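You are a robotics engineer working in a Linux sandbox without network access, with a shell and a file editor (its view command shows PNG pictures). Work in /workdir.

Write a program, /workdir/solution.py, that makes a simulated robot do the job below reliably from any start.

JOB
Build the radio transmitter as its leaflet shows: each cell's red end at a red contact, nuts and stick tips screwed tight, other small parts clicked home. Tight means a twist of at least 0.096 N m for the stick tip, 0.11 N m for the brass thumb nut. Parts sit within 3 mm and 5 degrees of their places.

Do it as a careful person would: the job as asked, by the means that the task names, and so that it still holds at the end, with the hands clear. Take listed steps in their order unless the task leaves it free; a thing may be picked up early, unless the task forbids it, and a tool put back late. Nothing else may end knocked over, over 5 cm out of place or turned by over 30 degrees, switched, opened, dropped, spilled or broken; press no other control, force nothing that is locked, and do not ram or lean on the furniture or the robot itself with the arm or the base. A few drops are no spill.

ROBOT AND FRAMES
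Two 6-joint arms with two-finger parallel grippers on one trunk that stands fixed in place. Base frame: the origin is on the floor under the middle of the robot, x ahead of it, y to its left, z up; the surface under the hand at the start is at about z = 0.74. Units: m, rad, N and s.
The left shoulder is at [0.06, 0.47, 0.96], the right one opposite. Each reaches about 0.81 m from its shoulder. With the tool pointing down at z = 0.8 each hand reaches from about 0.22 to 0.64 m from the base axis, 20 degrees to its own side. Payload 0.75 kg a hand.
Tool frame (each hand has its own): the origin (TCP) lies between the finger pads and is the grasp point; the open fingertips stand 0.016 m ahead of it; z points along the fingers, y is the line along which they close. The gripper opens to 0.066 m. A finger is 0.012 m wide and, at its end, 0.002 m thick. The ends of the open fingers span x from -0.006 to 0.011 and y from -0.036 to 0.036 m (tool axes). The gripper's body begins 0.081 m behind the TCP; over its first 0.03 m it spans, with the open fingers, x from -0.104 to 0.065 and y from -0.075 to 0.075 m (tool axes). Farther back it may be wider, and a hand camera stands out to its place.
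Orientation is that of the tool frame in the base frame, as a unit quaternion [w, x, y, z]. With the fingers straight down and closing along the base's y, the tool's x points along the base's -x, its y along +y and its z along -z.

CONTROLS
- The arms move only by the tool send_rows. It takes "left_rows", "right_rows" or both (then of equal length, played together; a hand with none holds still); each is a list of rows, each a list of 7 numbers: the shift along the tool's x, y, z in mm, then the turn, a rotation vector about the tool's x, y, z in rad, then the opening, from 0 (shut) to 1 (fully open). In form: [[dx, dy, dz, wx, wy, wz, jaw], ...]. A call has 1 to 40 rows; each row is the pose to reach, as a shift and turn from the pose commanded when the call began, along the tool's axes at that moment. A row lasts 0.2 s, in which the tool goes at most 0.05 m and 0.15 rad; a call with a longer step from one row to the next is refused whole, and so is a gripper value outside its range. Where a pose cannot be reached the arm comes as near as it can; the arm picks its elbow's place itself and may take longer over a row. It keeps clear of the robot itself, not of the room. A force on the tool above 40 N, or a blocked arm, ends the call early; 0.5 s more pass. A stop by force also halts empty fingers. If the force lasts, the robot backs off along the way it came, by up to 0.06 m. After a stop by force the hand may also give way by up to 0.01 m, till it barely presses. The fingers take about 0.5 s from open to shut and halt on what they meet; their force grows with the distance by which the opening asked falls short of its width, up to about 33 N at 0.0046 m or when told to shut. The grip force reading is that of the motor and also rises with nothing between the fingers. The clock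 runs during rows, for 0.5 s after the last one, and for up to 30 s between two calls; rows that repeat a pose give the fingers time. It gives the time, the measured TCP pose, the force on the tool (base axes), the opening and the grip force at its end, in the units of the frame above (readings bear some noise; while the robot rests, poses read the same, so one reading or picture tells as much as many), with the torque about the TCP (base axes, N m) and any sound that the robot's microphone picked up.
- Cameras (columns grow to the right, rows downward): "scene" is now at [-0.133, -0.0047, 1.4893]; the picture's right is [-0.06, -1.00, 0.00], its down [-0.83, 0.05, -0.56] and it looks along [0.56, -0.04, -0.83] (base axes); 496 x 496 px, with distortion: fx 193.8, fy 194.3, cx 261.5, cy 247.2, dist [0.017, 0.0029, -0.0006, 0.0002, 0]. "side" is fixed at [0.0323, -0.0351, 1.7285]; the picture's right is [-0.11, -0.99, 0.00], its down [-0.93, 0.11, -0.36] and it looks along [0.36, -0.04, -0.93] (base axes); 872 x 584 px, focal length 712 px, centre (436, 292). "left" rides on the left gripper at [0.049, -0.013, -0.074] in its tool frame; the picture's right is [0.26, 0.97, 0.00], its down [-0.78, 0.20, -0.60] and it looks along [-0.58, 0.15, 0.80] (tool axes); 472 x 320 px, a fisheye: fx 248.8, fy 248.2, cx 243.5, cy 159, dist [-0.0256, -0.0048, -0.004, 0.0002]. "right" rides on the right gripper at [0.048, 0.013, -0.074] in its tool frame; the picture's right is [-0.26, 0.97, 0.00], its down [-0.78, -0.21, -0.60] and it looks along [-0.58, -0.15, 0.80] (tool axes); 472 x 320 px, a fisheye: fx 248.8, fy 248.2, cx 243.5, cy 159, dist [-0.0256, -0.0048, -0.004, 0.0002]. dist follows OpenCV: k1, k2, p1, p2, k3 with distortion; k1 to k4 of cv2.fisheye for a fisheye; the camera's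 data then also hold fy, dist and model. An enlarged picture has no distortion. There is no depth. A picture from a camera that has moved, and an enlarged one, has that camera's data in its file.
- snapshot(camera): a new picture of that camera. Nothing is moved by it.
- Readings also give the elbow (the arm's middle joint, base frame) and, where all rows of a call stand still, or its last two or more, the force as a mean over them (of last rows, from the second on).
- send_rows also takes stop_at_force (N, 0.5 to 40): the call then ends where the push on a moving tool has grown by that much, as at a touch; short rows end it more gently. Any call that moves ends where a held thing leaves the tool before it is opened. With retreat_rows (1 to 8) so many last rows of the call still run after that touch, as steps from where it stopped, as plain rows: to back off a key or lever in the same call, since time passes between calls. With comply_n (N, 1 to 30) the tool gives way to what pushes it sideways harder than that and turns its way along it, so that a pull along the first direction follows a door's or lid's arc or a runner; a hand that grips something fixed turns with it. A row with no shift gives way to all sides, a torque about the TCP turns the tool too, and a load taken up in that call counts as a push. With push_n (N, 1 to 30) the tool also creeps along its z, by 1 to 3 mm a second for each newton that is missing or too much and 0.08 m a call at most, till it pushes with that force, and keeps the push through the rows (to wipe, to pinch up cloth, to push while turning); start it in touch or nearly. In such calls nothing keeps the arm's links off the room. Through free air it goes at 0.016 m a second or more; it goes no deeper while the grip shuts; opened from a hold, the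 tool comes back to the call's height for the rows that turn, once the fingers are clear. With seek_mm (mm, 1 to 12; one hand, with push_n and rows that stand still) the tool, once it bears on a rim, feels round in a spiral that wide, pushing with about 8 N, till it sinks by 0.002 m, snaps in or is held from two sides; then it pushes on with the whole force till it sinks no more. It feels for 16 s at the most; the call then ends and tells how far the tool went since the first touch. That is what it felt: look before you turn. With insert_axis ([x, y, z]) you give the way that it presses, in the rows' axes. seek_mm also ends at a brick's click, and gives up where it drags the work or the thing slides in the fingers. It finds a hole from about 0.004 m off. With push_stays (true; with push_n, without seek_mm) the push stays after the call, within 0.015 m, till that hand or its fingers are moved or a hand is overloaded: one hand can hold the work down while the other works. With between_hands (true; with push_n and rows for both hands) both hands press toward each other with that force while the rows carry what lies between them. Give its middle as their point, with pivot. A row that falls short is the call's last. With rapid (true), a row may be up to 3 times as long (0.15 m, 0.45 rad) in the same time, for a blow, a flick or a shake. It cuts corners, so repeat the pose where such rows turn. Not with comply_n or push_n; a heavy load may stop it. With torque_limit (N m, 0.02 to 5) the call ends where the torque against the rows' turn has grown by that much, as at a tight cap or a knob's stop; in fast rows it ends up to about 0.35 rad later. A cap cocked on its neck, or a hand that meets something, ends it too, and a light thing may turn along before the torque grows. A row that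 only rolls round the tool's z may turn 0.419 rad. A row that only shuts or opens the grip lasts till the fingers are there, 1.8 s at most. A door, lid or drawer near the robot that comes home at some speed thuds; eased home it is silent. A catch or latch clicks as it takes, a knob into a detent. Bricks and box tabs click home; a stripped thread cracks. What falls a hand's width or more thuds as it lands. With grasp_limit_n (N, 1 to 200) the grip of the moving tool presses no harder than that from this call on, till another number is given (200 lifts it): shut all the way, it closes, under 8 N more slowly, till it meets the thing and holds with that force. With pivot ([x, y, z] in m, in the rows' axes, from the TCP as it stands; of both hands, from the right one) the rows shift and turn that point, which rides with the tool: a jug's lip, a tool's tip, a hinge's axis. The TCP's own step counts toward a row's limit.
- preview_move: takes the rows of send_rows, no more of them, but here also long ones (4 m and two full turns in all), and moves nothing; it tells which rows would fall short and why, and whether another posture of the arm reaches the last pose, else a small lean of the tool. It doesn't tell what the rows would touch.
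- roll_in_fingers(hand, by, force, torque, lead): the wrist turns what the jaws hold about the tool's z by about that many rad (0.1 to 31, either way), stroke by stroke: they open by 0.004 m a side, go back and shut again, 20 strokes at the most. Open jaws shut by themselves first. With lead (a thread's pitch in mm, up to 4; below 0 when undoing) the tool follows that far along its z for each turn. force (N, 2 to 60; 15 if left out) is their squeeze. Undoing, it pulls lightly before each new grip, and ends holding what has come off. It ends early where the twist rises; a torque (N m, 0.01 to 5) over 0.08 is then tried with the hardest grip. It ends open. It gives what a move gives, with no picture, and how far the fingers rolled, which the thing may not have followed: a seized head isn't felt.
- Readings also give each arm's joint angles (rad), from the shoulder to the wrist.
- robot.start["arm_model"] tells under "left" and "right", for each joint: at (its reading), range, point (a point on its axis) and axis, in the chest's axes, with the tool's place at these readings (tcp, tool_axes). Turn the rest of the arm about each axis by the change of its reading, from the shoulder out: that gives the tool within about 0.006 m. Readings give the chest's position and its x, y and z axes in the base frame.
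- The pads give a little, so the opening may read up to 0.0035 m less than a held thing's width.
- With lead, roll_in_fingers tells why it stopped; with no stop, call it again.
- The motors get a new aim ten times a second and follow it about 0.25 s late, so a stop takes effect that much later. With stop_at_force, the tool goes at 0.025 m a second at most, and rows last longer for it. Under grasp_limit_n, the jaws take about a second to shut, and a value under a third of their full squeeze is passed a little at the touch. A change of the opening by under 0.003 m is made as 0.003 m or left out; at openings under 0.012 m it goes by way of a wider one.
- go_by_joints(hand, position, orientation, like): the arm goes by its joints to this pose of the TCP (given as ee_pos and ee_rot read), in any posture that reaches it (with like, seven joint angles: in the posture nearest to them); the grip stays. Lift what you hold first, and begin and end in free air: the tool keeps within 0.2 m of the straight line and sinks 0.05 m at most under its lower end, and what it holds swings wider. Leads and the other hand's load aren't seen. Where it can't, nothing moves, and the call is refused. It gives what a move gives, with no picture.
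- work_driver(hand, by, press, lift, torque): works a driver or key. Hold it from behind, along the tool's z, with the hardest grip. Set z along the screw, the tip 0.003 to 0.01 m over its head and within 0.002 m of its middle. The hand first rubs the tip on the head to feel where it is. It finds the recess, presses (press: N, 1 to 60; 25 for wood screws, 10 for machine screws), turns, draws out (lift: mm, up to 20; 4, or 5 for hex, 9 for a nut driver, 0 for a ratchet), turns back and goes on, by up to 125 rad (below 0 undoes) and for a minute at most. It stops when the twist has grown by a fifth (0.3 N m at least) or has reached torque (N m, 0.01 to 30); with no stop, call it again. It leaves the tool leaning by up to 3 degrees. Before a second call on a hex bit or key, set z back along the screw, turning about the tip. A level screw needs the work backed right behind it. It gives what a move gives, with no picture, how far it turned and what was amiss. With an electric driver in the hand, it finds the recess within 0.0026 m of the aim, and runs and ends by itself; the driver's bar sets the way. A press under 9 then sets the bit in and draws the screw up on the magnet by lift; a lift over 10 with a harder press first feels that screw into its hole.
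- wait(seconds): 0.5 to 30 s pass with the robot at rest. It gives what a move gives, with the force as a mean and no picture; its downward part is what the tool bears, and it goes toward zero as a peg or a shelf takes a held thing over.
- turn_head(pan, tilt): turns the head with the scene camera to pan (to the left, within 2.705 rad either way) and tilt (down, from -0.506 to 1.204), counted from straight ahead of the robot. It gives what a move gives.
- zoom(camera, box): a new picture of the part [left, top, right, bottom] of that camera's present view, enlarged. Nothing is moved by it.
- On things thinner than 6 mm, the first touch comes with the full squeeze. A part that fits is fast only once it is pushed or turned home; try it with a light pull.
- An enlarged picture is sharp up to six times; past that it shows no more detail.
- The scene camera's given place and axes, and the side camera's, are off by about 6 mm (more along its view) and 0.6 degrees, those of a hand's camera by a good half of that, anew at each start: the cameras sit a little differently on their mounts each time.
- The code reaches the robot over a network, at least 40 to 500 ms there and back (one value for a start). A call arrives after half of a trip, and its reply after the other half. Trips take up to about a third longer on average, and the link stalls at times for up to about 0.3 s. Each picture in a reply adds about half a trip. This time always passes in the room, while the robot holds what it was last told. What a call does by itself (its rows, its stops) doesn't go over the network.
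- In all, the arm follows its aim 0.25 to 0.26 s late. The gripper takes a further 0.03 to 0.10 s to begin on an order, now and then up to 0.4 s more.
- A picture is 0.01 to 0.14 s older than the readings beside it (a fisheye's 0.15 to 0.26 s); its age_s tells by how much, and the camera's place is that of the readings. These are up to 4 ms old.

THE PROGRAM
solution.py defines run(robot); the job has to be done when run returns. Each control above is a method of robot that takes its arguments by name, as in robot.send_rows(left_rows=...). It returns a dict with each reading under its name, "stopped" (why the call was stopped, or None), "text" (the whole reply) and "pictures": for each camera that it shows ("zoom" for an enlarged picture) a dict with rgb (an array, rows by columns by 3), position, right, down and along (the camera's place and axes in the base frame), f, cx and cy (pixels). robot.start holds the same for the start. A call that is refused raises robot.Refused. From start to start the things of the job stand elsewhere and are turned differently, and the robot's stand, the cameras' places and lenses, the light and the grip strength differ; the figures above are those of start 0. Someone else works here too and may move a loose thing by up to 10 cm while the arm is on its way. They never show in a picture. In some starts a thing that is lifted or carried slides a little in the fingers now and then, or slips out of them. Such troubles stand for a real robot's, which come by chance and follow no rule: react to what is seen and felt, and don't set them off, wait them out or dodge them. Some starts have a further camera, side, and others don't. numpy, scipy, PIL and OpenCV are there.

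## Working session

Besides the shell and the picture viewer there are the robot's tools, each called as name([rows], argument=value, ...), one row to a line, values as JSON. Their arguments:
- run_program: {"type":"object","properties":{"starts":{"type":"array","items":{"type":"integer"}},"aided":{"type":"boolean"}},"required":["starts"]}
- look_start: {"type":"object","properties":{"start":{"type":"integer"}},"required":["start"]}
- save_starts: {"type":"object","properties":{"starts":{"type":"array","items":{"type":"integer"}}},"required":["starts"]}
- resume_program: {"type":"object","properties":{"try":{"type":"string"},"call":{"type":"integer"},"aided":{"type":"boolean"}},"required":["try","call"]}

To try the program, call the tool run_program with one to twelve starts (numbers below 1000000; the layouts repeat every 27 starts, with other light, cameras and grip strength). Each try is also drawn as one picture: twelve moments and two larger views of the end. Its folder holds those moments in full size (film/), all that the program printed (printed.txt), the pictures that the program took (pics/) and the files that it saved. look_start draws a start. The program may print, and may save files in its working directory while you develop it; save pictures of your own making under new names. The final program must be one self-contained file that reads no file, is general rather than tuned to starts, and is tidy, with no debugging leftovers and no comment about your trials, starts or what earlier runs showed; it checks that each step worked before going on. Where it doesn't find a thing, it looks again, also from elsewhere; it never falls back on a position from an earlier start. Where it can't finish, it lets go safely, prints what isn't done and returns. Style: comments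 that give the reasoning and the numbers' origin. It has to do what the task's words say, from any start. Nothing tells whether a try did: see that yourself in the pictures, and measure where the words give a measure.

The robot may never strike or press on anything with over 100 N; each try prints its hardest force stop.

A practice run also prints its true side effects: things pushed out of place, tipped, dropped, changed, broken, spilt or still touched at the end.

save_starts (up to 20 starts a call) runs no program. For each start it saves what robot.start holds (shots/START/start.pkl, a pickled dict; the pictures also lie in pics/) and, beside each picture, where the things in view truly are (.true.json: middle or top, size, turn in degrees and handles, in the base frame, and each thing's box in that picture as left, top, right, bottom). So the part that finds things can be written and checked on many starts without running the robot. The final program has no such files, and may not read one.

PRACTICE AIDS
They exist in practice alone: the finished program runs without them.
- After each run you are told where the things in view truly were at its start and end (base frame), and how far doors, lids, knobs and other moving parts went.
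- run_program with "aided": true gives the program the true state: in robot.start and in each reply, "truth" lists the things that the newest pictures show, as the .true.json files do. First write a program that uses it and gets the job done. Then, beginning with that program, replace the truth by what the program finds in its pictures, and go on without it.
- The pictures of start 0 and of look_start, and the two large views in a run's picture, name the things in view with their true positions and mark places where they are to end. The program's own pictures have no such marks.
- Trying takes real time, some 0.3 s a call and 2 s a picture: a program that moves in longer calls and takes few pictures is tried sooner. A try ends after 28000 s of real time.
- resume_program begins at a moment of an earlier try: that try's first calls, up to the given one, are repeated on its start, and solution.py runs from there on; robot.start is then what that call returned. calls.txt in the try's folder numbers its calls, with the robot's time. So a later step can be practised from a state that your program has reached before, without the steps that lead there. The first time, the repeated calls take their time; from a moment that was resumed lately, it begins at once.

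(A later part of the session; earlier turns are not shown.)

View /tmp/m1.png

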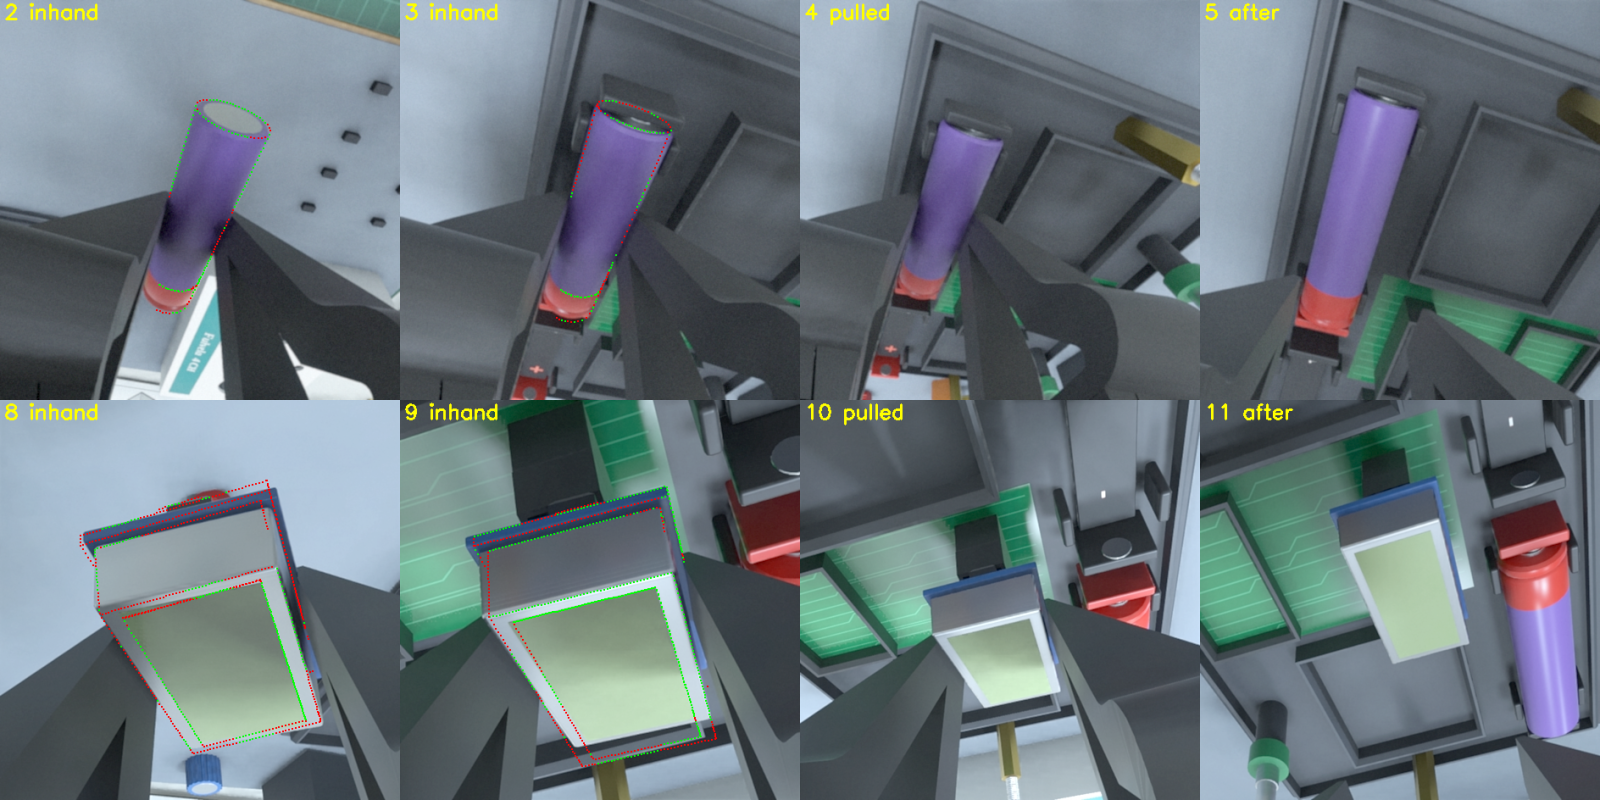

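```bash
cd /workdir; ls; wc -l src/* dev/*; cat src/10_geometry.py src/20_vision.py
```

```text
__pycache__
dev
mont.py
pics
runs
shots
show_truth.py
solution.py
src
start0
summ.py
    142 src/10_geometry.py
    248 src/20_vision.py
     59 src/30_kinematics.py
    284 src/40_hand.py
      0 dev/__pycache__
     61 dev/base.py
    102 dev/core.py
    155 dev/exp.py
      6 dev/ld.py
     78 dev/models.py
      8 dev/sheet.py
     11 dev/show.py
   1154 total
# ----------------------------------------------------------------------------------------------
# Rigid motions. Poses are 4 x 4 matrices, lengths are in mm and angles in rad throughout.
# ----------------------------------------------------------------------------------------------

DEG = np.pi / 180
EX, EY, EZ = np.eye(3)


def unit(v):
    return np.asarray(v, float) / max(np.linalg.norm(v), 1e-12)


def rot(v):
    """Rotation matrix of a rotation vector."""
    return cv2.Rodrigues(np.asarray(v, float))[0]


def rotvec(R):
    return Rotation.from_matrix(R).as_rotvec()


def angle_between(a, b):
    return float(np.arccos(np.clip(unit(a) @ unit(b), -1, 1)))


def swing(a, b):
    """The smallest rotation that takes direction a to direction b."""
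    axis = np.cross(a, b)
    if np.linalg.norm(axis) < 1e-9:
        axis = np.cross(a, EX if abs(unit(a)[0]) < 0.9 else EY)
    return rot(unit(axis) * angle_between(a, b))


def pose(p=(0, 0, 0), R=None):
    T = np.eye(4)
    T[:3, 3] = p
    if R is not None:
        T[:3, :3] = R
    return T


def inv(T):
    return pose(-T[:3, :3].T @ T[:3, 3], T[:3, :3].T)


def apply(T, points):
    return np.asarray(points, float) @ T[:3, :3].T + T[:3, 3]


def shifted(T, d):
    return pose(T[:3, 3] + d, T[:3, :3])


def about(pivot, R):
    """The motion that turns everything by R about a point."""
    return pose(pivot - R @ pivot, R)


def nudged(T, d):
    """T shifted by d[:3] and turned about its own origin by d[3:], both in the outer axes."""
    return pose(T[:3, 3] + d[:3], rot(d[3:]) @ T[:3, :3])


def gap(T, U):
    """The nudge that takes T to U."""
    return np.r_[U[:3, 3] - T[:3, 3], rotvec(U[:3, :3] @ T[:3, :3].T)]


def skew(v):
    return np.array([[0, -v[2], v[1]], [v[2], 0, -v[0]], [-v[1], v[0], 0]])


def spread(mm, degrees, axes=None):
    """Covariance of a nudge with these standard deviations (one or three each) along the axes."""
    C = np.diag(np.r_[np.ones(3) * mm, np.ones(3) * degrees * DEG] ** 2)
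    if axes is None:
        return C
    A = np.kron(np.eye(2), axes)
    return A @ C @ A.T


# ----------------------------------------------------------------------------------------------
# Shapes: a mesh is a list of convex pieces, which can be drawn and have edges to look for.
# ----------------------------------------------------------------------------------------------

class Piece:
    """The convex solid between a lower and an upper ring of points (counter-clockwise from above).

    On a round piece the edges between the side faces count only where they form the outline.
    """

    def __init__(self, low, high, colour, top=None, bottom=None, is_round=False):
        self.low, self.high, self.is_round = np.array(low, float), np.array(high, float), is_round
        self.colours = colour, top or colour, bottom or colour

    def moved(self, T):
        return Piece(apply(T, self.low), apply(T, self.high), *self.colours, self.is_round)


def ring(points, z):
    return np.c_[points, np.full(len(points), z)]


def block(x, y, dx, dy, z0, z1, colour, top=None):
    corners = np.array([[-1, -1], [1, -1], [1, 1], [-1, 1]]) * [dx / 2, dy / 2] + [x, y]
    return Piece(ring(corners, z0), ring(corners, z1), colour, top)


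def rod(r, z0, z1, colour, at=(0, 0), r1=None, sides=24, top=None, bottom=None, phase=0.0):
    a = phase + np.arange(sides) * 2 * np.pi / sides
    circle = np.c_[np.cos(a), np.sin(a)]
    return Piece(ring(circle * r + at, z0), ring(circle * (r if r1 is None else r1) + at, z1),
                 colour, top, bottom, sides > 8)


def fence(x, y, dx, dy, wall, z0, z1, colour):
    """Four walls round an opening of dx by dy."""
    return ([block(x + s * (dx + wall) / 2, y, wall, dy + 2 * wall, z0, z1, colour) for s in (-1, 1)]
            + [block(x, y + s * (dy + wall) / 2, dx, wall, z0, z1, colour) for s in (-1, 1)])


class Mesh:
    def __init__(self, pieces):
        self.pieces = pieces
        self.faces, colours, ends, sides, smooth = [], [], [], [], []
        for piece in pieces:
            low, high, n, k = piece.low, piece.high, len(piece.low), len(self.faces)
            self.faces += [high, low[::-1]]
            colours += [piece.colours[1], piece.colours[2]] + [piece.colours[0]] * n
            for i in range(n):
                j = (i + 1) % n
                self.faces.append(np.array([low[i], low[j], high[j], high[i]]))
                ends += [(high[i], high[j]), (low[i], low[j]), (low[j], high[j])]
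                sides += [(k + 2 + i, k), (k + 2 + i, k + 1), (k + 2 + i, k + 2 + j)]
                smooth += [False, False, piece.is_round]
        self.colours, self.ends = np.array(colours, np.float32), np.array(ends)
        self.sides, self.smooth = np.array(sides), np.array(smooth)
        self.normals = np.array([unit(np.cross(f[len(f) // 2] - f[0], f[3 * len(f) // 4] - f[len(f) // 4]))
                                 for f in self.faces])
        self.levels = np.array([n @ f.mean(0) for n, f in zip(self.normals, self.faces)])
        self.points = np.vstack(self.faces)
        self.first = np.cumsum([0] + [len(f) for f in self.faces])
# ----------------------------------------------------------------------------------------------
# Seeing: draw the shapes as a camera would see them, then move them till their edges lie on the
# picture's edges.
# ----------------------------------------------------------------------------------------------

class View:
    """An undistorted picture and the camera's pose T (x right, y down, z along its sight)."""

    def __init__(self, rgb, f, cx, cy, T):
        self.rgb, self.f, self.centre, self.T = rgb, f, np.array([cx, cy]), T
        self.size = rgb.shape[1::-1]
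        self.smooth = cv2.GaussianBlur(rgb.astype(np.float32), (0, 0), 0.7)

    def project(self, points):
        c = apply(inv(self.T), points)
        return self.f * c[..., :2] / np.maximum(c[..., 2:], 1e-3) + self.centre

    def ray(self, pixel):
        return self.T[:3, :3] @ unit(np.r_[(np.asarray(pixel) - self.centre) / self.f, 1])

    def on_level(self, pixel, z):
        d = self.ray(pixel)
        return self.T[:3, 3] + d * (z - self.T[2, 3]) / d[2]

    def inside(self, pixels, margin=0):
        return np.all((pixels >= margin) & (pixels <= np.array(self.size) - 1 - margin), axis=-1)


def tone(rgb):
    """Brightness on a scale where a step is a ratio, so edges of black plastic count as well."""
    return np.log(np.asarray(rgb, np.float32) + 25)


def clip_near(points, near=4.0):
    kept = []
    for a, b in zip(points, np.roll(points, -1, 0)):
        if a[2] >= near:
            kept.append(a)
        if (a[2] >= near) != (b[2] >= near):
            kept.append(a + (b - a) * (near - a[2]) / (b[2] - a[2]))
    return np.array(kept)


class Drawing:
    """What a view would show of things [(mesh, pose)]: colour, 1 / depth and whose each pixel is."""

    def __init__(self, view, things, over=None):
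        W, H = view.size
        if over is None:
            self.rgb = np.full((H, W, 3), TABLE_WHITE, np.float32)
            self.nearness = np.zeros((H, W), np.float32)
        else:
            self.rgb, self.nearness = over.rgb.copy(), over.nearness.copy()
        self.owner = np.full((H, W), -1, np.int16)
        self.paint = np.zeros((H, W, 3), np.float32)
        xs = ((np.arange(W) - view.centre[0]) / view.f).astype(np.float32)
        ys = ((np.arange(H) - view.centre[1]) / view.f).astype(np.float32)
        for number, (mesh, T) in enumerate(things):
            M = inv(view.T) @ T
            normals = mesh.normals @ M[:3, :3].T
            levels = mesh.levels + normals @ M[:3, 3]
            points = apply(M, mesh.points)
            pixels = view.f * points[:, :2] / np.maximum(points[:, 2:], 4.0) + view.centre
            starts = mesh.first[:-1]
            low, high = np.minimum.reduceat(pixels, starts), np.maximum.reduceat(pixels, starts)
            cut = np.minimum.reduceat(points[:, 2], starts) < 4.0
            shown = (levels < -1e-6) & (np.maximum.reduceat(points[:, 2], starts) > 4.0)
            shown &= cut | np.all((high >= 0) & (low < view.size), 1)
            # The room is lit from above: upright faces come out about half as bright as level ones.
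            shade = 0.58 + 0.42 * np.clip(mesh.normals @ T[2, :3], -0.3, 1)
            for k in np.flatnonzero(shown):
                corners = pixels[mesh.first[k]:mesh.first[k + 1]]
                if cut[k]:
                    clipped = clip_near(points[mesh.first[k]:mesh.first[k + 1]])
                    corners = view.f * clipped[:, :2] / clipped[:, 2:] + view.centre
                x0, y0 = np.maximum(corners.min(0), 0).astype(int)
                x1, y1 = np.minimum(corners.max(0) + 2, view.size).astype(int)
                if x1 <= x0 or y1 <= y0:
                    continue
                mask = np.zeros((y1 - y0, x1 - x0), np.uint8)
                cv2.fillConvexPoly(mask, np.round((corners - (x0, y0)) * 16).astype(np.int32), 1, shift=4)
                a, b, c = (normals[k] / levels[k]).astype(np.float32)
                near = np.minimum((a * xs[x0:x1] + c)[None] + (b * ys[y0:y1])[:, None],
                                  1 / max(points[mesh.first[k]:mesh.first[k + 1], 2].min(), 4.0))
                box = np.s_[y0:y1, x0:x1]
                mask = (mask > 0) & (near > self.nearness[box])
                np.copyto(self.nearness[box], near, where=mask)
                self.rgb[box][mask] = mesh.colours[k] * shade[k]
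                self.owner[box][mask] = number


def sample(image, pixels):
    pixels = pixels.astype(np.float32)
    return cv2.remap(image, pixels[..., 0], pixels[..., 1], cv2.INTER_LINEAR, borderMode=cv2.BORDER_REPLICATE)


class Edges:
    """Points on the visible edges of a mesh, each with the picture's profile across its edge."""

    def __init__(self, view, mesh, T, drawing, reach, most=700):
        eye = apply(inv(T), view.T[:3, 3])
        facing = (mesh.normals @ eye > mesh.levels)[mesh.sides]
        which = np.flatnonzero(np.where(mesh.smooth, facing.sum(1) == 1, facing.any(1)))
        depth = apply(inv(view.T) @ T, mesh.ends[which])[..., 2]
        which = which[depth.min(1) > 8]
        ends = view.project(apply(T, mesh.ends[which]))
        length = np.minimum(np.linalg.norm(ends[:, 1] - ends[:, 0], axis=1), 1500)
        # One point every 4 px along all the edges laid end to end.
        total = np.cumsum(length)
        at = np.arange(2.0, total[-1] if len(total) else 0, 4.0)
        k = np.searchsorted(total, at)
        share = 1 - (total[k] - at) / length[k]
        local = mesh.ends[which[k], 0] * (1 - share[:, None]) + mesh.ends[which[k], 1] * share[:, None]
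        world = apply(T, local)
        pixels = view.project(world)
        along = (ends[k, 1] - ends[k, 0]) / np.linalg.norm(ends[k, 1] - ends[k, 0], axis=1)[:, None]
        across = along[:, ::-1] * [1, -1]
        keep = view.inside(pixels, 4)
        self.count = 0
        if keep.sum() < 3:
            return
        edge, share, local, world, pixels, along, across = (
            v[keep] for v in (which[k], share, local, world, pixels, along, across))
        depth = apply(inv(view.T), world)[:, 2]
        # An edge shows where nothing stands before it and the drawing's colour changes across it.
        both = pixels[:, None] + np.array([-1.6, 1.6])[:, None] * across[:, None]
        column, row = np.round(both).astype(int).transpose(2, 0, 1)
        behind = 1 / np.maximum(drawing.nearness[row, column], 1e-9)
        step = np.diff(tone(drawing.rgb[row, column]), axis=1)[:, 0]
        contrast = np.linalg.norm(step, axis=1)
        slack = 1.0 + 5 * depth / view.f
        keep = (behind.min(1) > depth - 2.5 * slack) & (contrast > 0.12) & (drawing.owner[row, column] >= 0).any(1)
        keep &= behind.max(1) > depth - 0.5 * slack
        keep = np.flatnonzero(keep)
        keep = keep[np.linspace(0, len(keep) - 1, min(len(keep), most)).astype(int)]
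        self.count = len(keep)
        if not self.count:
            return
        self.view, self.edge, self.share, self.local = view, edge[keep], share[keep], local[keep]
        self.pixels, self.across, self.reach = pixels[keep], across[keep], reach
        self.contrast = contrast[keep]
        offsets = np.arange(-reach - 1, reach + 2)[:, None] * self.across[:, None] + self.pixels[:, None]
        profile = sum(sample(view.smooth, offsets + s * along[keep][:, None]) for s in (-1.3, 0, 1.3)) / 3
        slope = (profile[:, 2:] - profile[:, :-2]) / 2
        # Only a step of the expected sense counts; a fair one scores about 1, however strong.
        sense = step[keep] / self.contrast[:, None]
        self.rise = np.einsum('ntc,nc->nt', slope, sense)
        ratio = np.einsum('ntc,nc->nt', slope / (profile[:, 1:-1] + 25), sense)
        self.score = np.tanh(np.maximum(ratio, 0) / (0.03 + 0.09 * self.contrast[:, None]))

    def offsets(self, T):
        """How far the points have moved across their edges at pose T, and the rate per nudge."""
        view, world = self.view, apply(T, self.local)
        c = apply(inv(view.T), world)
        moved = np.sum((view.project(world) - self.pixels) * self.across, 1)
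        rate = np.c_[self.across, -np.sum(self.across * c[:, :2], 1) / c[:, 2]] * (view.f / c[:, 2:])
        rate = rate @ view.T[:3, :3].T
        return moved, np.c_[rate, np.cross(world - T[:3, 3], rate)]

    def nearest_step(self, moved, width):
        """For each point the likeliest step within about width px of where it is, and its score."""
        rise, t = self.rise, np.arange(-self.reach + 1, self.reach)
        peak = (rise[:, 1:-1] >= rise[:, :-2]) & (rise[:, 1:-1] > rise[:, 2:])
        merit = peak * self.score[:, 1:-1] * np.exp(-0.5 * ((t - moved[:, None]) / width) ** 2)
        k, rows = merit.argmax(1), np.arange(self.count)
        a, b, c = rise[rows, k], rise[rows, k + 1], rise[rows, k + 2]
        fine = np.clip(0.5 * (a - c) / np.minimum(a - 2 * b + c, -1e-6), -0.5, 0.5)
        return t[k] + fine, self.score[rows, k + 1] * (merit[rows, k] > 0.01)


def search(edge_sets, T, cov, rng):
    """The nudge, of those that cov allows, that puts the most edge points on steps in the pictures."""
    rates = np.vstack([e.offsets(T)[1] for e in edge_sets])
    scores = np.vstack([e.score for e in edge_sets])
    some = np.linspace(0, len(rates) - 1, min(len(rates), 260)).astype(int)
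    rates, scores, reach = rates[some], scores[some], edge_sets[0].reach
    root = np.linalg.cholesky(cov + 1e-12 * np.eye(6))
    rates = (rates @ root).astype(np.float32)
    rows = np.arange(len(rates)) * (2 * reach + 1)
    # Steps in the search shrink fastest along the directions that move the picture most.
    gains, axes = np.linalg.eigh(rates.T @ rates / len(rates))
    gains = np.sqrt(np.maximum(gains, 1e-9))
    crowd = rng.normal(size=(1500, 6)) * 1.1
    crowd[0] = 0
    for blur in (5.0, 3.5, 2.4, 1.6, 1.1, 0.8):
        if blur > 0.45 * reach:
            continue
        half = int(2.5 * blur) + 1
        bell = np.exp(-0.5 * (np.arange(-half, half + 1) / blur) ** 2)
        padded = np.pad(scores, ((0, 0), (half, half)))
        table = np.max([w * padded[:, i:i + 2 * reach + 1] for i, w in enumerate(bell)], axis=0)
        table[:, [0, -1]] = 0
        for _ in range(2):
            at = np.clip(np.round(crowd.astype(np.float32) @ rates.T).astype(np.int32) + reach, 0, 2 * reach)
            merit = table.ravel()[at + rows].mean(1) - 0.004 * np.sum(crowd ** 2, 1)
            best = crowd[np.argsort(-merit)[:40]]
            steps = rng.normal(size=(40, 14, 6)) * np.minimum(0.6 * blur / gains, 0.6) @ axes.T
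            crowd = np.vstack([best, (best[:, None] + steps).reshape(-1, 6)])
    return root @ crowd[0]


@dataclass
class Fit:
    T: np.ndarray
    cov: np.ndarray
    match: float        # share of the edge points that lie on a step in the picture
    count: int


def align(views, mesh, T, cov, backdrops=None, rounds=2, seek=True):
    """The mesh's pose that fits the views, starting from T with covariance cov.

    backdrops holds, for each view, a Drawing of everything else, which may hide parts of the mesh.
    """
    backdrops = backdrops or [None] * len(views)
    start, prior, rng = T, np.linalg.inv(cov + 1e-12 * np.eye(6)), np.random.default_rng(0)
    fit = Fit(T, cov, 0.0, 0)

    def edges(reach):
        found = [Edges(v, mesh, T, Drawing(v, [(mesh, T)], b), reach) for v, b in zip(views, backdrops)]
        return [e for e in found if e.count]

    if seek:
        sets = edges(2)
        if not sets:
            return fit
        rates = np.vstack([e.offsets(T)[1] for e in sets])
        doubt = np.sqrt(np.percentile(np.sum(rates @ cov * rates, 1), 80))
        T = nudged(T, search(edges(int(np.clip(3 * doubt, 6, 60))), T, cov, rng))
    for turn in range(rounds):
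        sets = edges(7)
        count = sum(e.count for e in sets)
        if count < 8:
            return fit
        for width in (2.5, 1.8, 1.3, 1.0) if turn == 0 else (1.5, 1.0, 0.8, 0.8):
            information, pull, hits = np.zeros((6, 6)), np.zeros(6), 0.0
            for e in sets:
                moved, rate = e.offsets(T)
                found, score = e.nearest_step(moved, width)
                weight = score / (1 + ((found - moved) / (0.7 * width)) ** 2) ** 2
                # Neighbouring points err together (blur, bevels), so each counts as 1.5 px of noise.
                information += rate.T * weight @ rate / 1.5 ** 2
                pull += rate.T @ (weight * (found - moved)) / 1.5 ** 2
                hits += np.sum((score > 0.35) & (np.abs(found - moved) < 1.3))
            after = np.linalg.inv(information + prior)
            T = nudged(T, after @ (pull + prior @ gap(T, start)))
        fit = Fit(T, after, hits / count, count)
    return fitwc: dev/__pycache__: Is a directory
```

```bash
cd /workdir; cat src/30_kinematics.py src/40_hand.py
```

```text
# ----------------------------------------------------------------------------------------------
# The arm's geometry (robot.start["arm_model"], turned back to all joints at zero), in the frame
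# of its shoulder: a turret, two pitch joints, then roll, pitch and roll about one wrist point.
# ----------------------------------------------------------------------------------------------

SHOULDERS = {'left': np.array([60.0, 470, 960]), 'right': np.array([60.0, -470, 960])}
JOINT_SIGNS = {'left': np.array([-1, 1, 1, -1, 1, -1]), 'right': np.ones(6)}
UPPER_ARM, FOREARM, HAND = np.array([59.6, 0, 300]), 300.0, 199.8
UPPER_LENGTH, UPPER_LEAN = np.linalg.norm(UPPER_ARM), np.arctan2(UPPER_ARM[0], UPPER_ARM[2])
JOINT_LOW = np.array([-3.054, -1.815, 0.035, -3.054, -1.833, -3.054])
JOINT_HIGH = np.array([3.054, 1.222, 3.107, 3.054, 2.199, 3.054])


def about_y(a):
    c, s = np.cos(a), np.sin(a)
    return np.array([[c, 0, s], [0, 1, 0], [-s, 0, c]])


def about_z(a):
    c, s = np.cos(a), np.sin(a)
    return np.array([[c, -s, 0], [s, c, 0], [0, 0, 1]])


def linkage(q):
    """The tool's pose, and a point on each joint's axis and its direction."""
    turret = about_z(q[0])
    upper = turret @ about_y(q[1])
    fore = upper @ about_y(q[2])
    rolled = fore @ about_z(q[3])
    tool = rolled @ about_y(q[4]) @ about_z(q[5])
    elbow = upper @ UPPER_ARM
    wrist = elbow + FOREARM * fore[:, 2]
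    points = np.array([np.zeros(3), np.zeros(3), elbow, wrist, wrist, wrist])
    axes = np.array([EZ, turret[:, 1], turret[:, 1], fore[:, 2], rolled[:, 1], tool[:, 2]])
    return pose(wrist + HAND * tool[:, 2], tool), points, axes


def forward(q):
    return linkage(q)[0]


def jacobian(q):
    """The nudge of the tool per radian of each joint (columns)."""
    T, points, axes = linkage(q)
    return np.vstack([np.cross(axes, T[:3, 3] - points).T, axes.T])


def inverse(T):
    """Joint angles (elbow up, wrist bent down) for a tool pose; the arm is straight if it is too far."""
    wrist = T[:3, 3] - HAND * T[:3, 2]
    bend = np.arccos(np.clip((wrist @ wrist - UPPER_LENGTH ** 2 - FOREARM ** 2)
                             / (2 * UPPER_LENGTH * FOREARM), -1, 1))
    turret = np.arctan2(wrist[1], wrist[0])
    shoulder = (np.arctan2(np.hypot(wrist[0], wrist[1]), wrist[2]) - UPPER_LEAN
                - np.arctan2(FOREARM * np.sin(bend), UPPER_LENGTH + FOREARM * np.cos(bend)))
    elbow = bend + UPPER_LEAN
    R = (about_z(turret) @ about_y(shoulder + elbow)).T @ T[:3, :3]
    return np.array([turret, shoulder, elbow, np.arctan2(R[1, 2], R[0, 2]),
                     np.arccos(np.clip(R[2, 2], -1, 1)), np.arctan2(R[2, 1], -R[2, 0])])
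# ----------------------------------------------------------------------------------------------
# One arm with its gripper and camera. All poses here are true poses in the bench frame.
# ----------------------------------------------------------------------------------------------

# The hand cameras' nominal places in the tool frame, from the robot's description.
MOUNTS = {side: pose([48.64, s * 12.88, -74.1],
                     np.c_[[-s * 0.2561, 0.9666, 0], [-0.7756, -s * 0.2056, -0.5967], [-0.5769, -s * 0.1527, 0.8024]])
          for side, s in (('left', -1), ('right', 1))}
JAW_OPEN = 66.0
PAD = np.array([3.5, 0, 9])                         # middle of the fingers' ends, in the tool frame
STIFFNESS = np.array([65, 270, 230, 45, 130, 9.0])    # N m / rad, measured with the hand held fast


def orthonormal(R):
    u, _, v = np.linalg.svd(R)
    return u @ v


def camera_pose(picture):
    return pose(1000 * np.array(picture['position']),
                orthonormal(np.c_[picture['right'], picture['down'], picture['along']]))


def view_of(picture, T):
    # The pictures count pixels from the corner of the first one, numpy from its middle.
    return View(picture['rgb'], picture['f'], picture['cx'] - 0.5, picture['cy'] - 0.5, T)


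def weight_torques(q):
    """Rough torque (N m) of the arm's own weight on each joint; only its trend with posture matters."""
    T, points, axes = linkage(q)
    masses = ((1.2, points[2] / 2, 1), (1.0, (points[2] + points[4]) / 2, 2), (0.5, points[4], 3),
              (0.9, T[:3, 3] - 110 * T[:3, 2], 5))
    moments = np.array([sum(m * (c - points[j]) for m, c, last in masses if last >= j) for j in range(6)])
    return -9.81e-3 * (moments[:, 1] * axes[:, 0] - moments[:, 0] * axes[:, 1])


def lag(q, way):
    """How far the joints rest past their aim: the weight pulls them on, friction holds them back.

    The shares are fitted to free moves; the shoulder's friction grows with its load.
    """
    give = weight_torques(q) / STIFFNESS
    friction = np.array([0.0028, 0.001 + 0.3 * abs(give[1]), 0.007, 0.0025, 0.0035, 0.0025])
    return give * [0, 0.48, 0.27, 0.4, 0.7, 0] - way * friction


class Calibration:
    """Where an arm and its camera truly are for given joint readings, learnt from its own pictures.

    The unknowns x: an offset for each joint (0-5), how far shoulder, elbow and wrist bend under the
    arm's weight (6-8), a nudge of the shoulder (9-14) and one of the camera on its mount (15-20).
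    """

    def __init__(self, side, shoulder):
        self.shoulder, self.nominal_mount = shoulder, MOUNTS[side]
        self.doubt = np.r_[np.array([2, 1.5, 1.5, 3, 3, 3]) * DEG, np.array([0.1, 0.2, 0.3]) * DEG,
                           [8, 8, 4], np.array([0.1, 0.1, 0.5]) * DEG, [4, 4, 4], np.full(3, 0.4 * DEG)]
        self.x, self.cov = np.zeros(21), np.diag(self.doubt ** 2)
        self.sightings, self.mount_sighting = [], None

    @property
    def base(self):
        return nudged(self.shoulder, self.x[9:15])

    @property
    def mount(self):
        return nudged(self.nominal_mount, self.x[15:21])

    def bends(self, q):
        """The joints' true angles minus their readings, per unit of x[:9]."""
        return np.c_[np.eye(6), np.diag(weight_torques(q))[:, [1, 2, 4]]]

    def tool(self, q):
        return self.base @ forward(q + self.bends(q) @ self.x[:9])

    def joints(self, T):
        """The readings at which the tool is truly at T."""
        q = inverse(inv(self.base) @ T)
        return q - self.bends(q) @ self.x[:9]

    def camera(self, q, bends):
        """The camera's pose and its nudge per unit of each unknown."""
        base = self.base
        T, points, axes = linkage(q + bends @ self.x[:9])
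        T, points, axes = base @ T, apply(base, points), axes @ base[:3, :3].T
        eye = T @ self.mount
        rate = np.zeros((6, 21))
        rate[:, :9] = np.vstack([np.cross(axes, eye[:3, 3] - points).T, axes.T]) @ bends
        rate[:, 9:15] = np.eye(6)
        rate[:3, 12:15] = -skew(eye[:3, 3] - base[:3, 3])
        rate[:, 15:] = np.kron(np.eye(2), T[:3, :3])
        return eye, rate

    def camera_doubt(self, q):
        rate = self.camera(q, self.bends(q))[1]
        return rate @ self.cov @ rate.T + spread(0.6, 0.15)

    def learn(self, q=None, eye=None, cov=None):
        """Take in a measured camera pose; the first ones, spread over many postures, are always kept."""
        if q is not None:
            # The readings themselves scatter by about 0.35 mm and 0.06 degrees.
            self.sightings.append((q, self.bends(q), eye, np.linalg.inv(cov + spread(0.35, 0.06))))
            del self.sightings[12:-40]
        for _ in range(3 if len(self.sightings) < 8 else 1):
            information = np.diag(self.doubt ** -2.0)
            pull = -information @ self.x
            for joints, bends, seen, weight in self.sightings:
                expected, rate = self.camera(joints, bends)
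                miss = gap(expected, seen)
                weight = weight / (1 + miss @ weight @ miss / 30)
                information += rate.T @ weight @ rate
                pull += rate.T @ weight @ miss
            if self.mount_sighting is not None:
                seen, weight = self.mount_sighting
                information[15:, 15:] += weight
                pull[15:] += weight @ gap(self.mount, seen)
            self.cov = np.linalg.inv(information)
            self.x = self.x + self.cov @ pull


class Hand:
    def __init__(self, robot, side, bench):
        self.robot, self.side = robot, side
        self.lens = robot.start['pictures'][side]
        self.model = Calibration(side, inv(bench) @ pose(SHOULDERS[side]))
        self.read(robot.start)
        self.aim = self.q.copy()            # the joint angles last commanded, as far as known
        self.opening = self.width
        self.way, self.loaded = np.zeros(6), False      # each joint's last direction; pressing or not

    # ---- readings ----

    def read(self, reply):
        side = self.side
        coarse = np.delete(reply[side + '_joint angles'], 2) * JOINT_SIGNS[side]
        w, x, y, z = reply[side + '_ee_rot']
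        told = pose(1000 * np.array(reply[side + '_ee_pos']) - SHOULDERS[side],
                    Rotation.from_quat([x, y, z, w]).as_matrix())
        # Joint and tool readings are rounded differently; together they are finer than either.
        weight = np.r_[np.full(3, 1 / 0.2), np.full(3, 1 / 0.0008)]
        self.q = coarse + np.linalg.lstsq(np.vstack([jacobian(coarse) * weight[:, None], np.eye(6) / 0.0006]),
                                          np.r_[gap(forward(coarse), told) * weight, np.zeros(6)], rcond=None)[0]
        self.width = 1000 * reply[side + '_gripper_width']
        self.force = np.array(reply.get(side + '_mean force', reply[side + '_contact_force']))
        self.torque = np.array(reply[side + '_ft_torque'])
        self.reply = reply

    def call(self, name, **arguments):
        reply = getattr(self.robot, name)(**arguments)
        self.read(reply)
        return reply

    @property
    def T(self):
        return self.model.tool(self.q)

    # ---- moving ----

    def play(self, aims, openings=None, **options):
        """Send one row for each of these joint aims."""
        openings = [self.opening] * len(aims) if openings is None else openings
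        reply = None
        while aims:
            rows, origin = [], inv(forward(self.aim))
            for q, opening in zip(aims[:40], openings):
                M = origin @ forward(q)
                turn = rotvec(M[:3, :3])
                if rows and np.linalg.norm(turn) > 2.0:
                    break
                rows.append([float(v) for v in (*M[:3, 3], *turn, np.clip(opening / JAW_OPEN, 0, 1))])
            reply = self.call('send_rows', **{self.side + '_rows': rows}, **options)
            self.aim, self.opening = aims[len(rows) - 1], openings[len(rows) - 1]
            aims, openings = aims[len(rows):], openings[len(rows):]
            if reply['stopped']:
                self.aim = self.q - lag(self.q, 0)
                break
        return reply

    def line(self, T, pace=1.0):
        """Joint angles along the straight line from here to T, 40 mm and 0.12 rad apart at full pace."""
        start = self.T
        g = gap(start, T)
        n = int(max(np.linalg.norm(g[:3]) / 40, np.linalg.norm(g[3:]) / 0.12) / pace) + 1
        return [self.model.joints(nudged(start, g * k / n)) for k in range(1, n + 1)]

    def follow(self, path, load=None, hold=1, **options):
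        """Lead the joints along a path, aiming past each point by what sag and friction will take.

        load is a force (N, bench axes) that the fingertips are to exert on top of that.
        """
        # A joint that keeps its direction also keeps most of the error that it had last time.
        bias = 0.0 if load is not None or self.loaded else 0.7 * (self.q - self.aim - lag(self.q, self.way))
        bias = np.clip(bias, -0.008, 0.008) * np.ones(6)
        aims, last, way = [], self.q, self.way
        for q in path:
            moving = np.abs(q - last) > 0.0006
            turned = np.where(moving, np.sign(q - last), way)
            bias[turned != self.way] = 0
            last, way = np.where(moving, q, last), turned
            aims.append(q - lag(q, way) - bias + (0 if load is None else self.strain(q, load)))
        rows = []
        for aim in aims:
            rows += self.steps_to(aim, rows[-1] if rows else None)
        reply = self.play(rows + rows[-1:] * hold, **options)
        self.way, self.loaded = way, load is not None
        return reply

    def move(self, T, pace=1.0, **options):
        return self.follow(self.line(T, pace), **options)

    def strain(self, q, force):
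        """How far the aim must lie beyond the joints for the pads to exert a force."""
        arm = forward(q)[:3, :3] @ PAD
        return jacobian(q).T @ np.r_[force, np.cross(arm, force)] / 1000 / STIFFNESS

    def relax(self):
        """Aim at where the joints are, so that the hand neither presses nor springs when it lets go."""
        aim = self.q - lag(self.q, 0)
        self.way, self.loaded = np.zeros(6), False
        return self.play(self.steps_to(aim, pace=0.3) + [aim])

    def steps_to(self, aim, start=None, pace=1.0):
        """Joint aims along the straight line to aim, each within a row's limits (50 mm, 0.15 rad)."""
        start = self.aim if start is None else start
        n = 1
        while True:
            aims = [start + (aim - start) * k / n for k in range(n + 1)]
            poses = [forward(q) for q in aims]
            gaps = np.array([gap(a, b) for a, b in zip(poses, poses[1:])])
            need = max(np.linalg.norm(gaps[:, :3], axis=1).max() / 40, np.linalg.norm(gaps[:, 3:], axis=1).max() / 0.13,
                       np.abs(aim - start).max() / n / 0.15) / pace
            if need <= 1:
                return aims[1:]
            n = max(n + 1, int(n * need))

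    def jump(self, T):
        """Go to T by the joints; this also makes the commanded pose known again."""
        q = self.model.joints(T)
        self.way, self.loaded = np.sign(q - self.q), False
        q = q - lag(q, self.way)
        goal = forward(q)
        x, y, z, w = Rotation.from_matrix(goal[:3, :3]).as_quat()
        self.call('go_by_joints', hand=self.side, position=[float(v) for v in (goal[:3, 3] + SHOULDERS[self.side]) / 1000],
                  orientation=[float(v) for v in (w, x, y, z)],
                  like=[float(v) for v in np.insert(q * JOINT_SIGNS[self.side], 2, 0)])
        self.aim = q

    def rest(self, rows=1):
        return self.play([self.aim] * rows)

    def set_jaws(self, opening, rows=2, **options):
        return self.play([self.aim] * rows, [opening] * rows, **options)

    # ---- looking ----

    def look(self, point, span):
        """An enlarged picture about span mm wide around a point; the camera is placed as the model has it."""
        lens = self.lens
        ray = apply(inv(self.T @ self.model.mount), point)
        off_axis = np.arctan2(np.hypot(*ray[:2]), ray[2])
        radius = off_axis * (1 + sum(k * off_axis ** (2 * i + 2) for i, k in enumerate(lens['dist'])))
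        middle = np.array([lens['cx'], lens['cy']]) + lens['f'] * radius * unit(ray[:2])
        size = np.array(lens['rgb'].shape[1::-1])
        half = np.clip(lens['f'] * np.arctan(span / 2 / np.linalg.norm(ray)), size[0] / 12, size[1] / 2)
        middle = np.clip(middle, half, size - half)
        picture = self.robot.zoom(camera=self.side,
                                  box=[float(v) for v in (*(middle - half), *(middle + half))])['pictures']['zoom']
        # The joints creep a little after a move, which the picture's own reading tells.
        told = shifted(camera_pose(picture), -SHOULDERS[self.side]) @ inv(MOUNTS[self.side])
        weight = np.r_[np.full(3, 1 / 0.3), np.full(3, 1 / 0.0008)]
        self.q = self.q + np.linalg.lstsq(np.vstack([jacobian(self.q) * weight[:, None], np.eye(6) / 0.001]),
                                          np.r_[gap(forward(self.q), told) * weight, np.zeros(6)], rcond=None)[0]
        return view_of(picture, self.T @ self.model.mount)


def place_camera(view, mesh, cov, backdrop=None, seek=True):
    """Correct the view's camera pose (with covariance cov) by fixed things; gives the fit and the new covariance."""
    # Moving the camera one way is moving the things the other way, about the bench's origin.
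    carry = np.eye(6)
    carry[:3, 3:] = skew(view.T[:3, 3])
    fit = align([view], mesh, np.eye(4), carry @ cov @ carry.T, [backdrop], seek=seek)
    back = np.linalg.inv(carry)
    return Fit(inv(fit.T) @ view.T, back @ fit.cov @ back.T, fit.match, fit.count)
```

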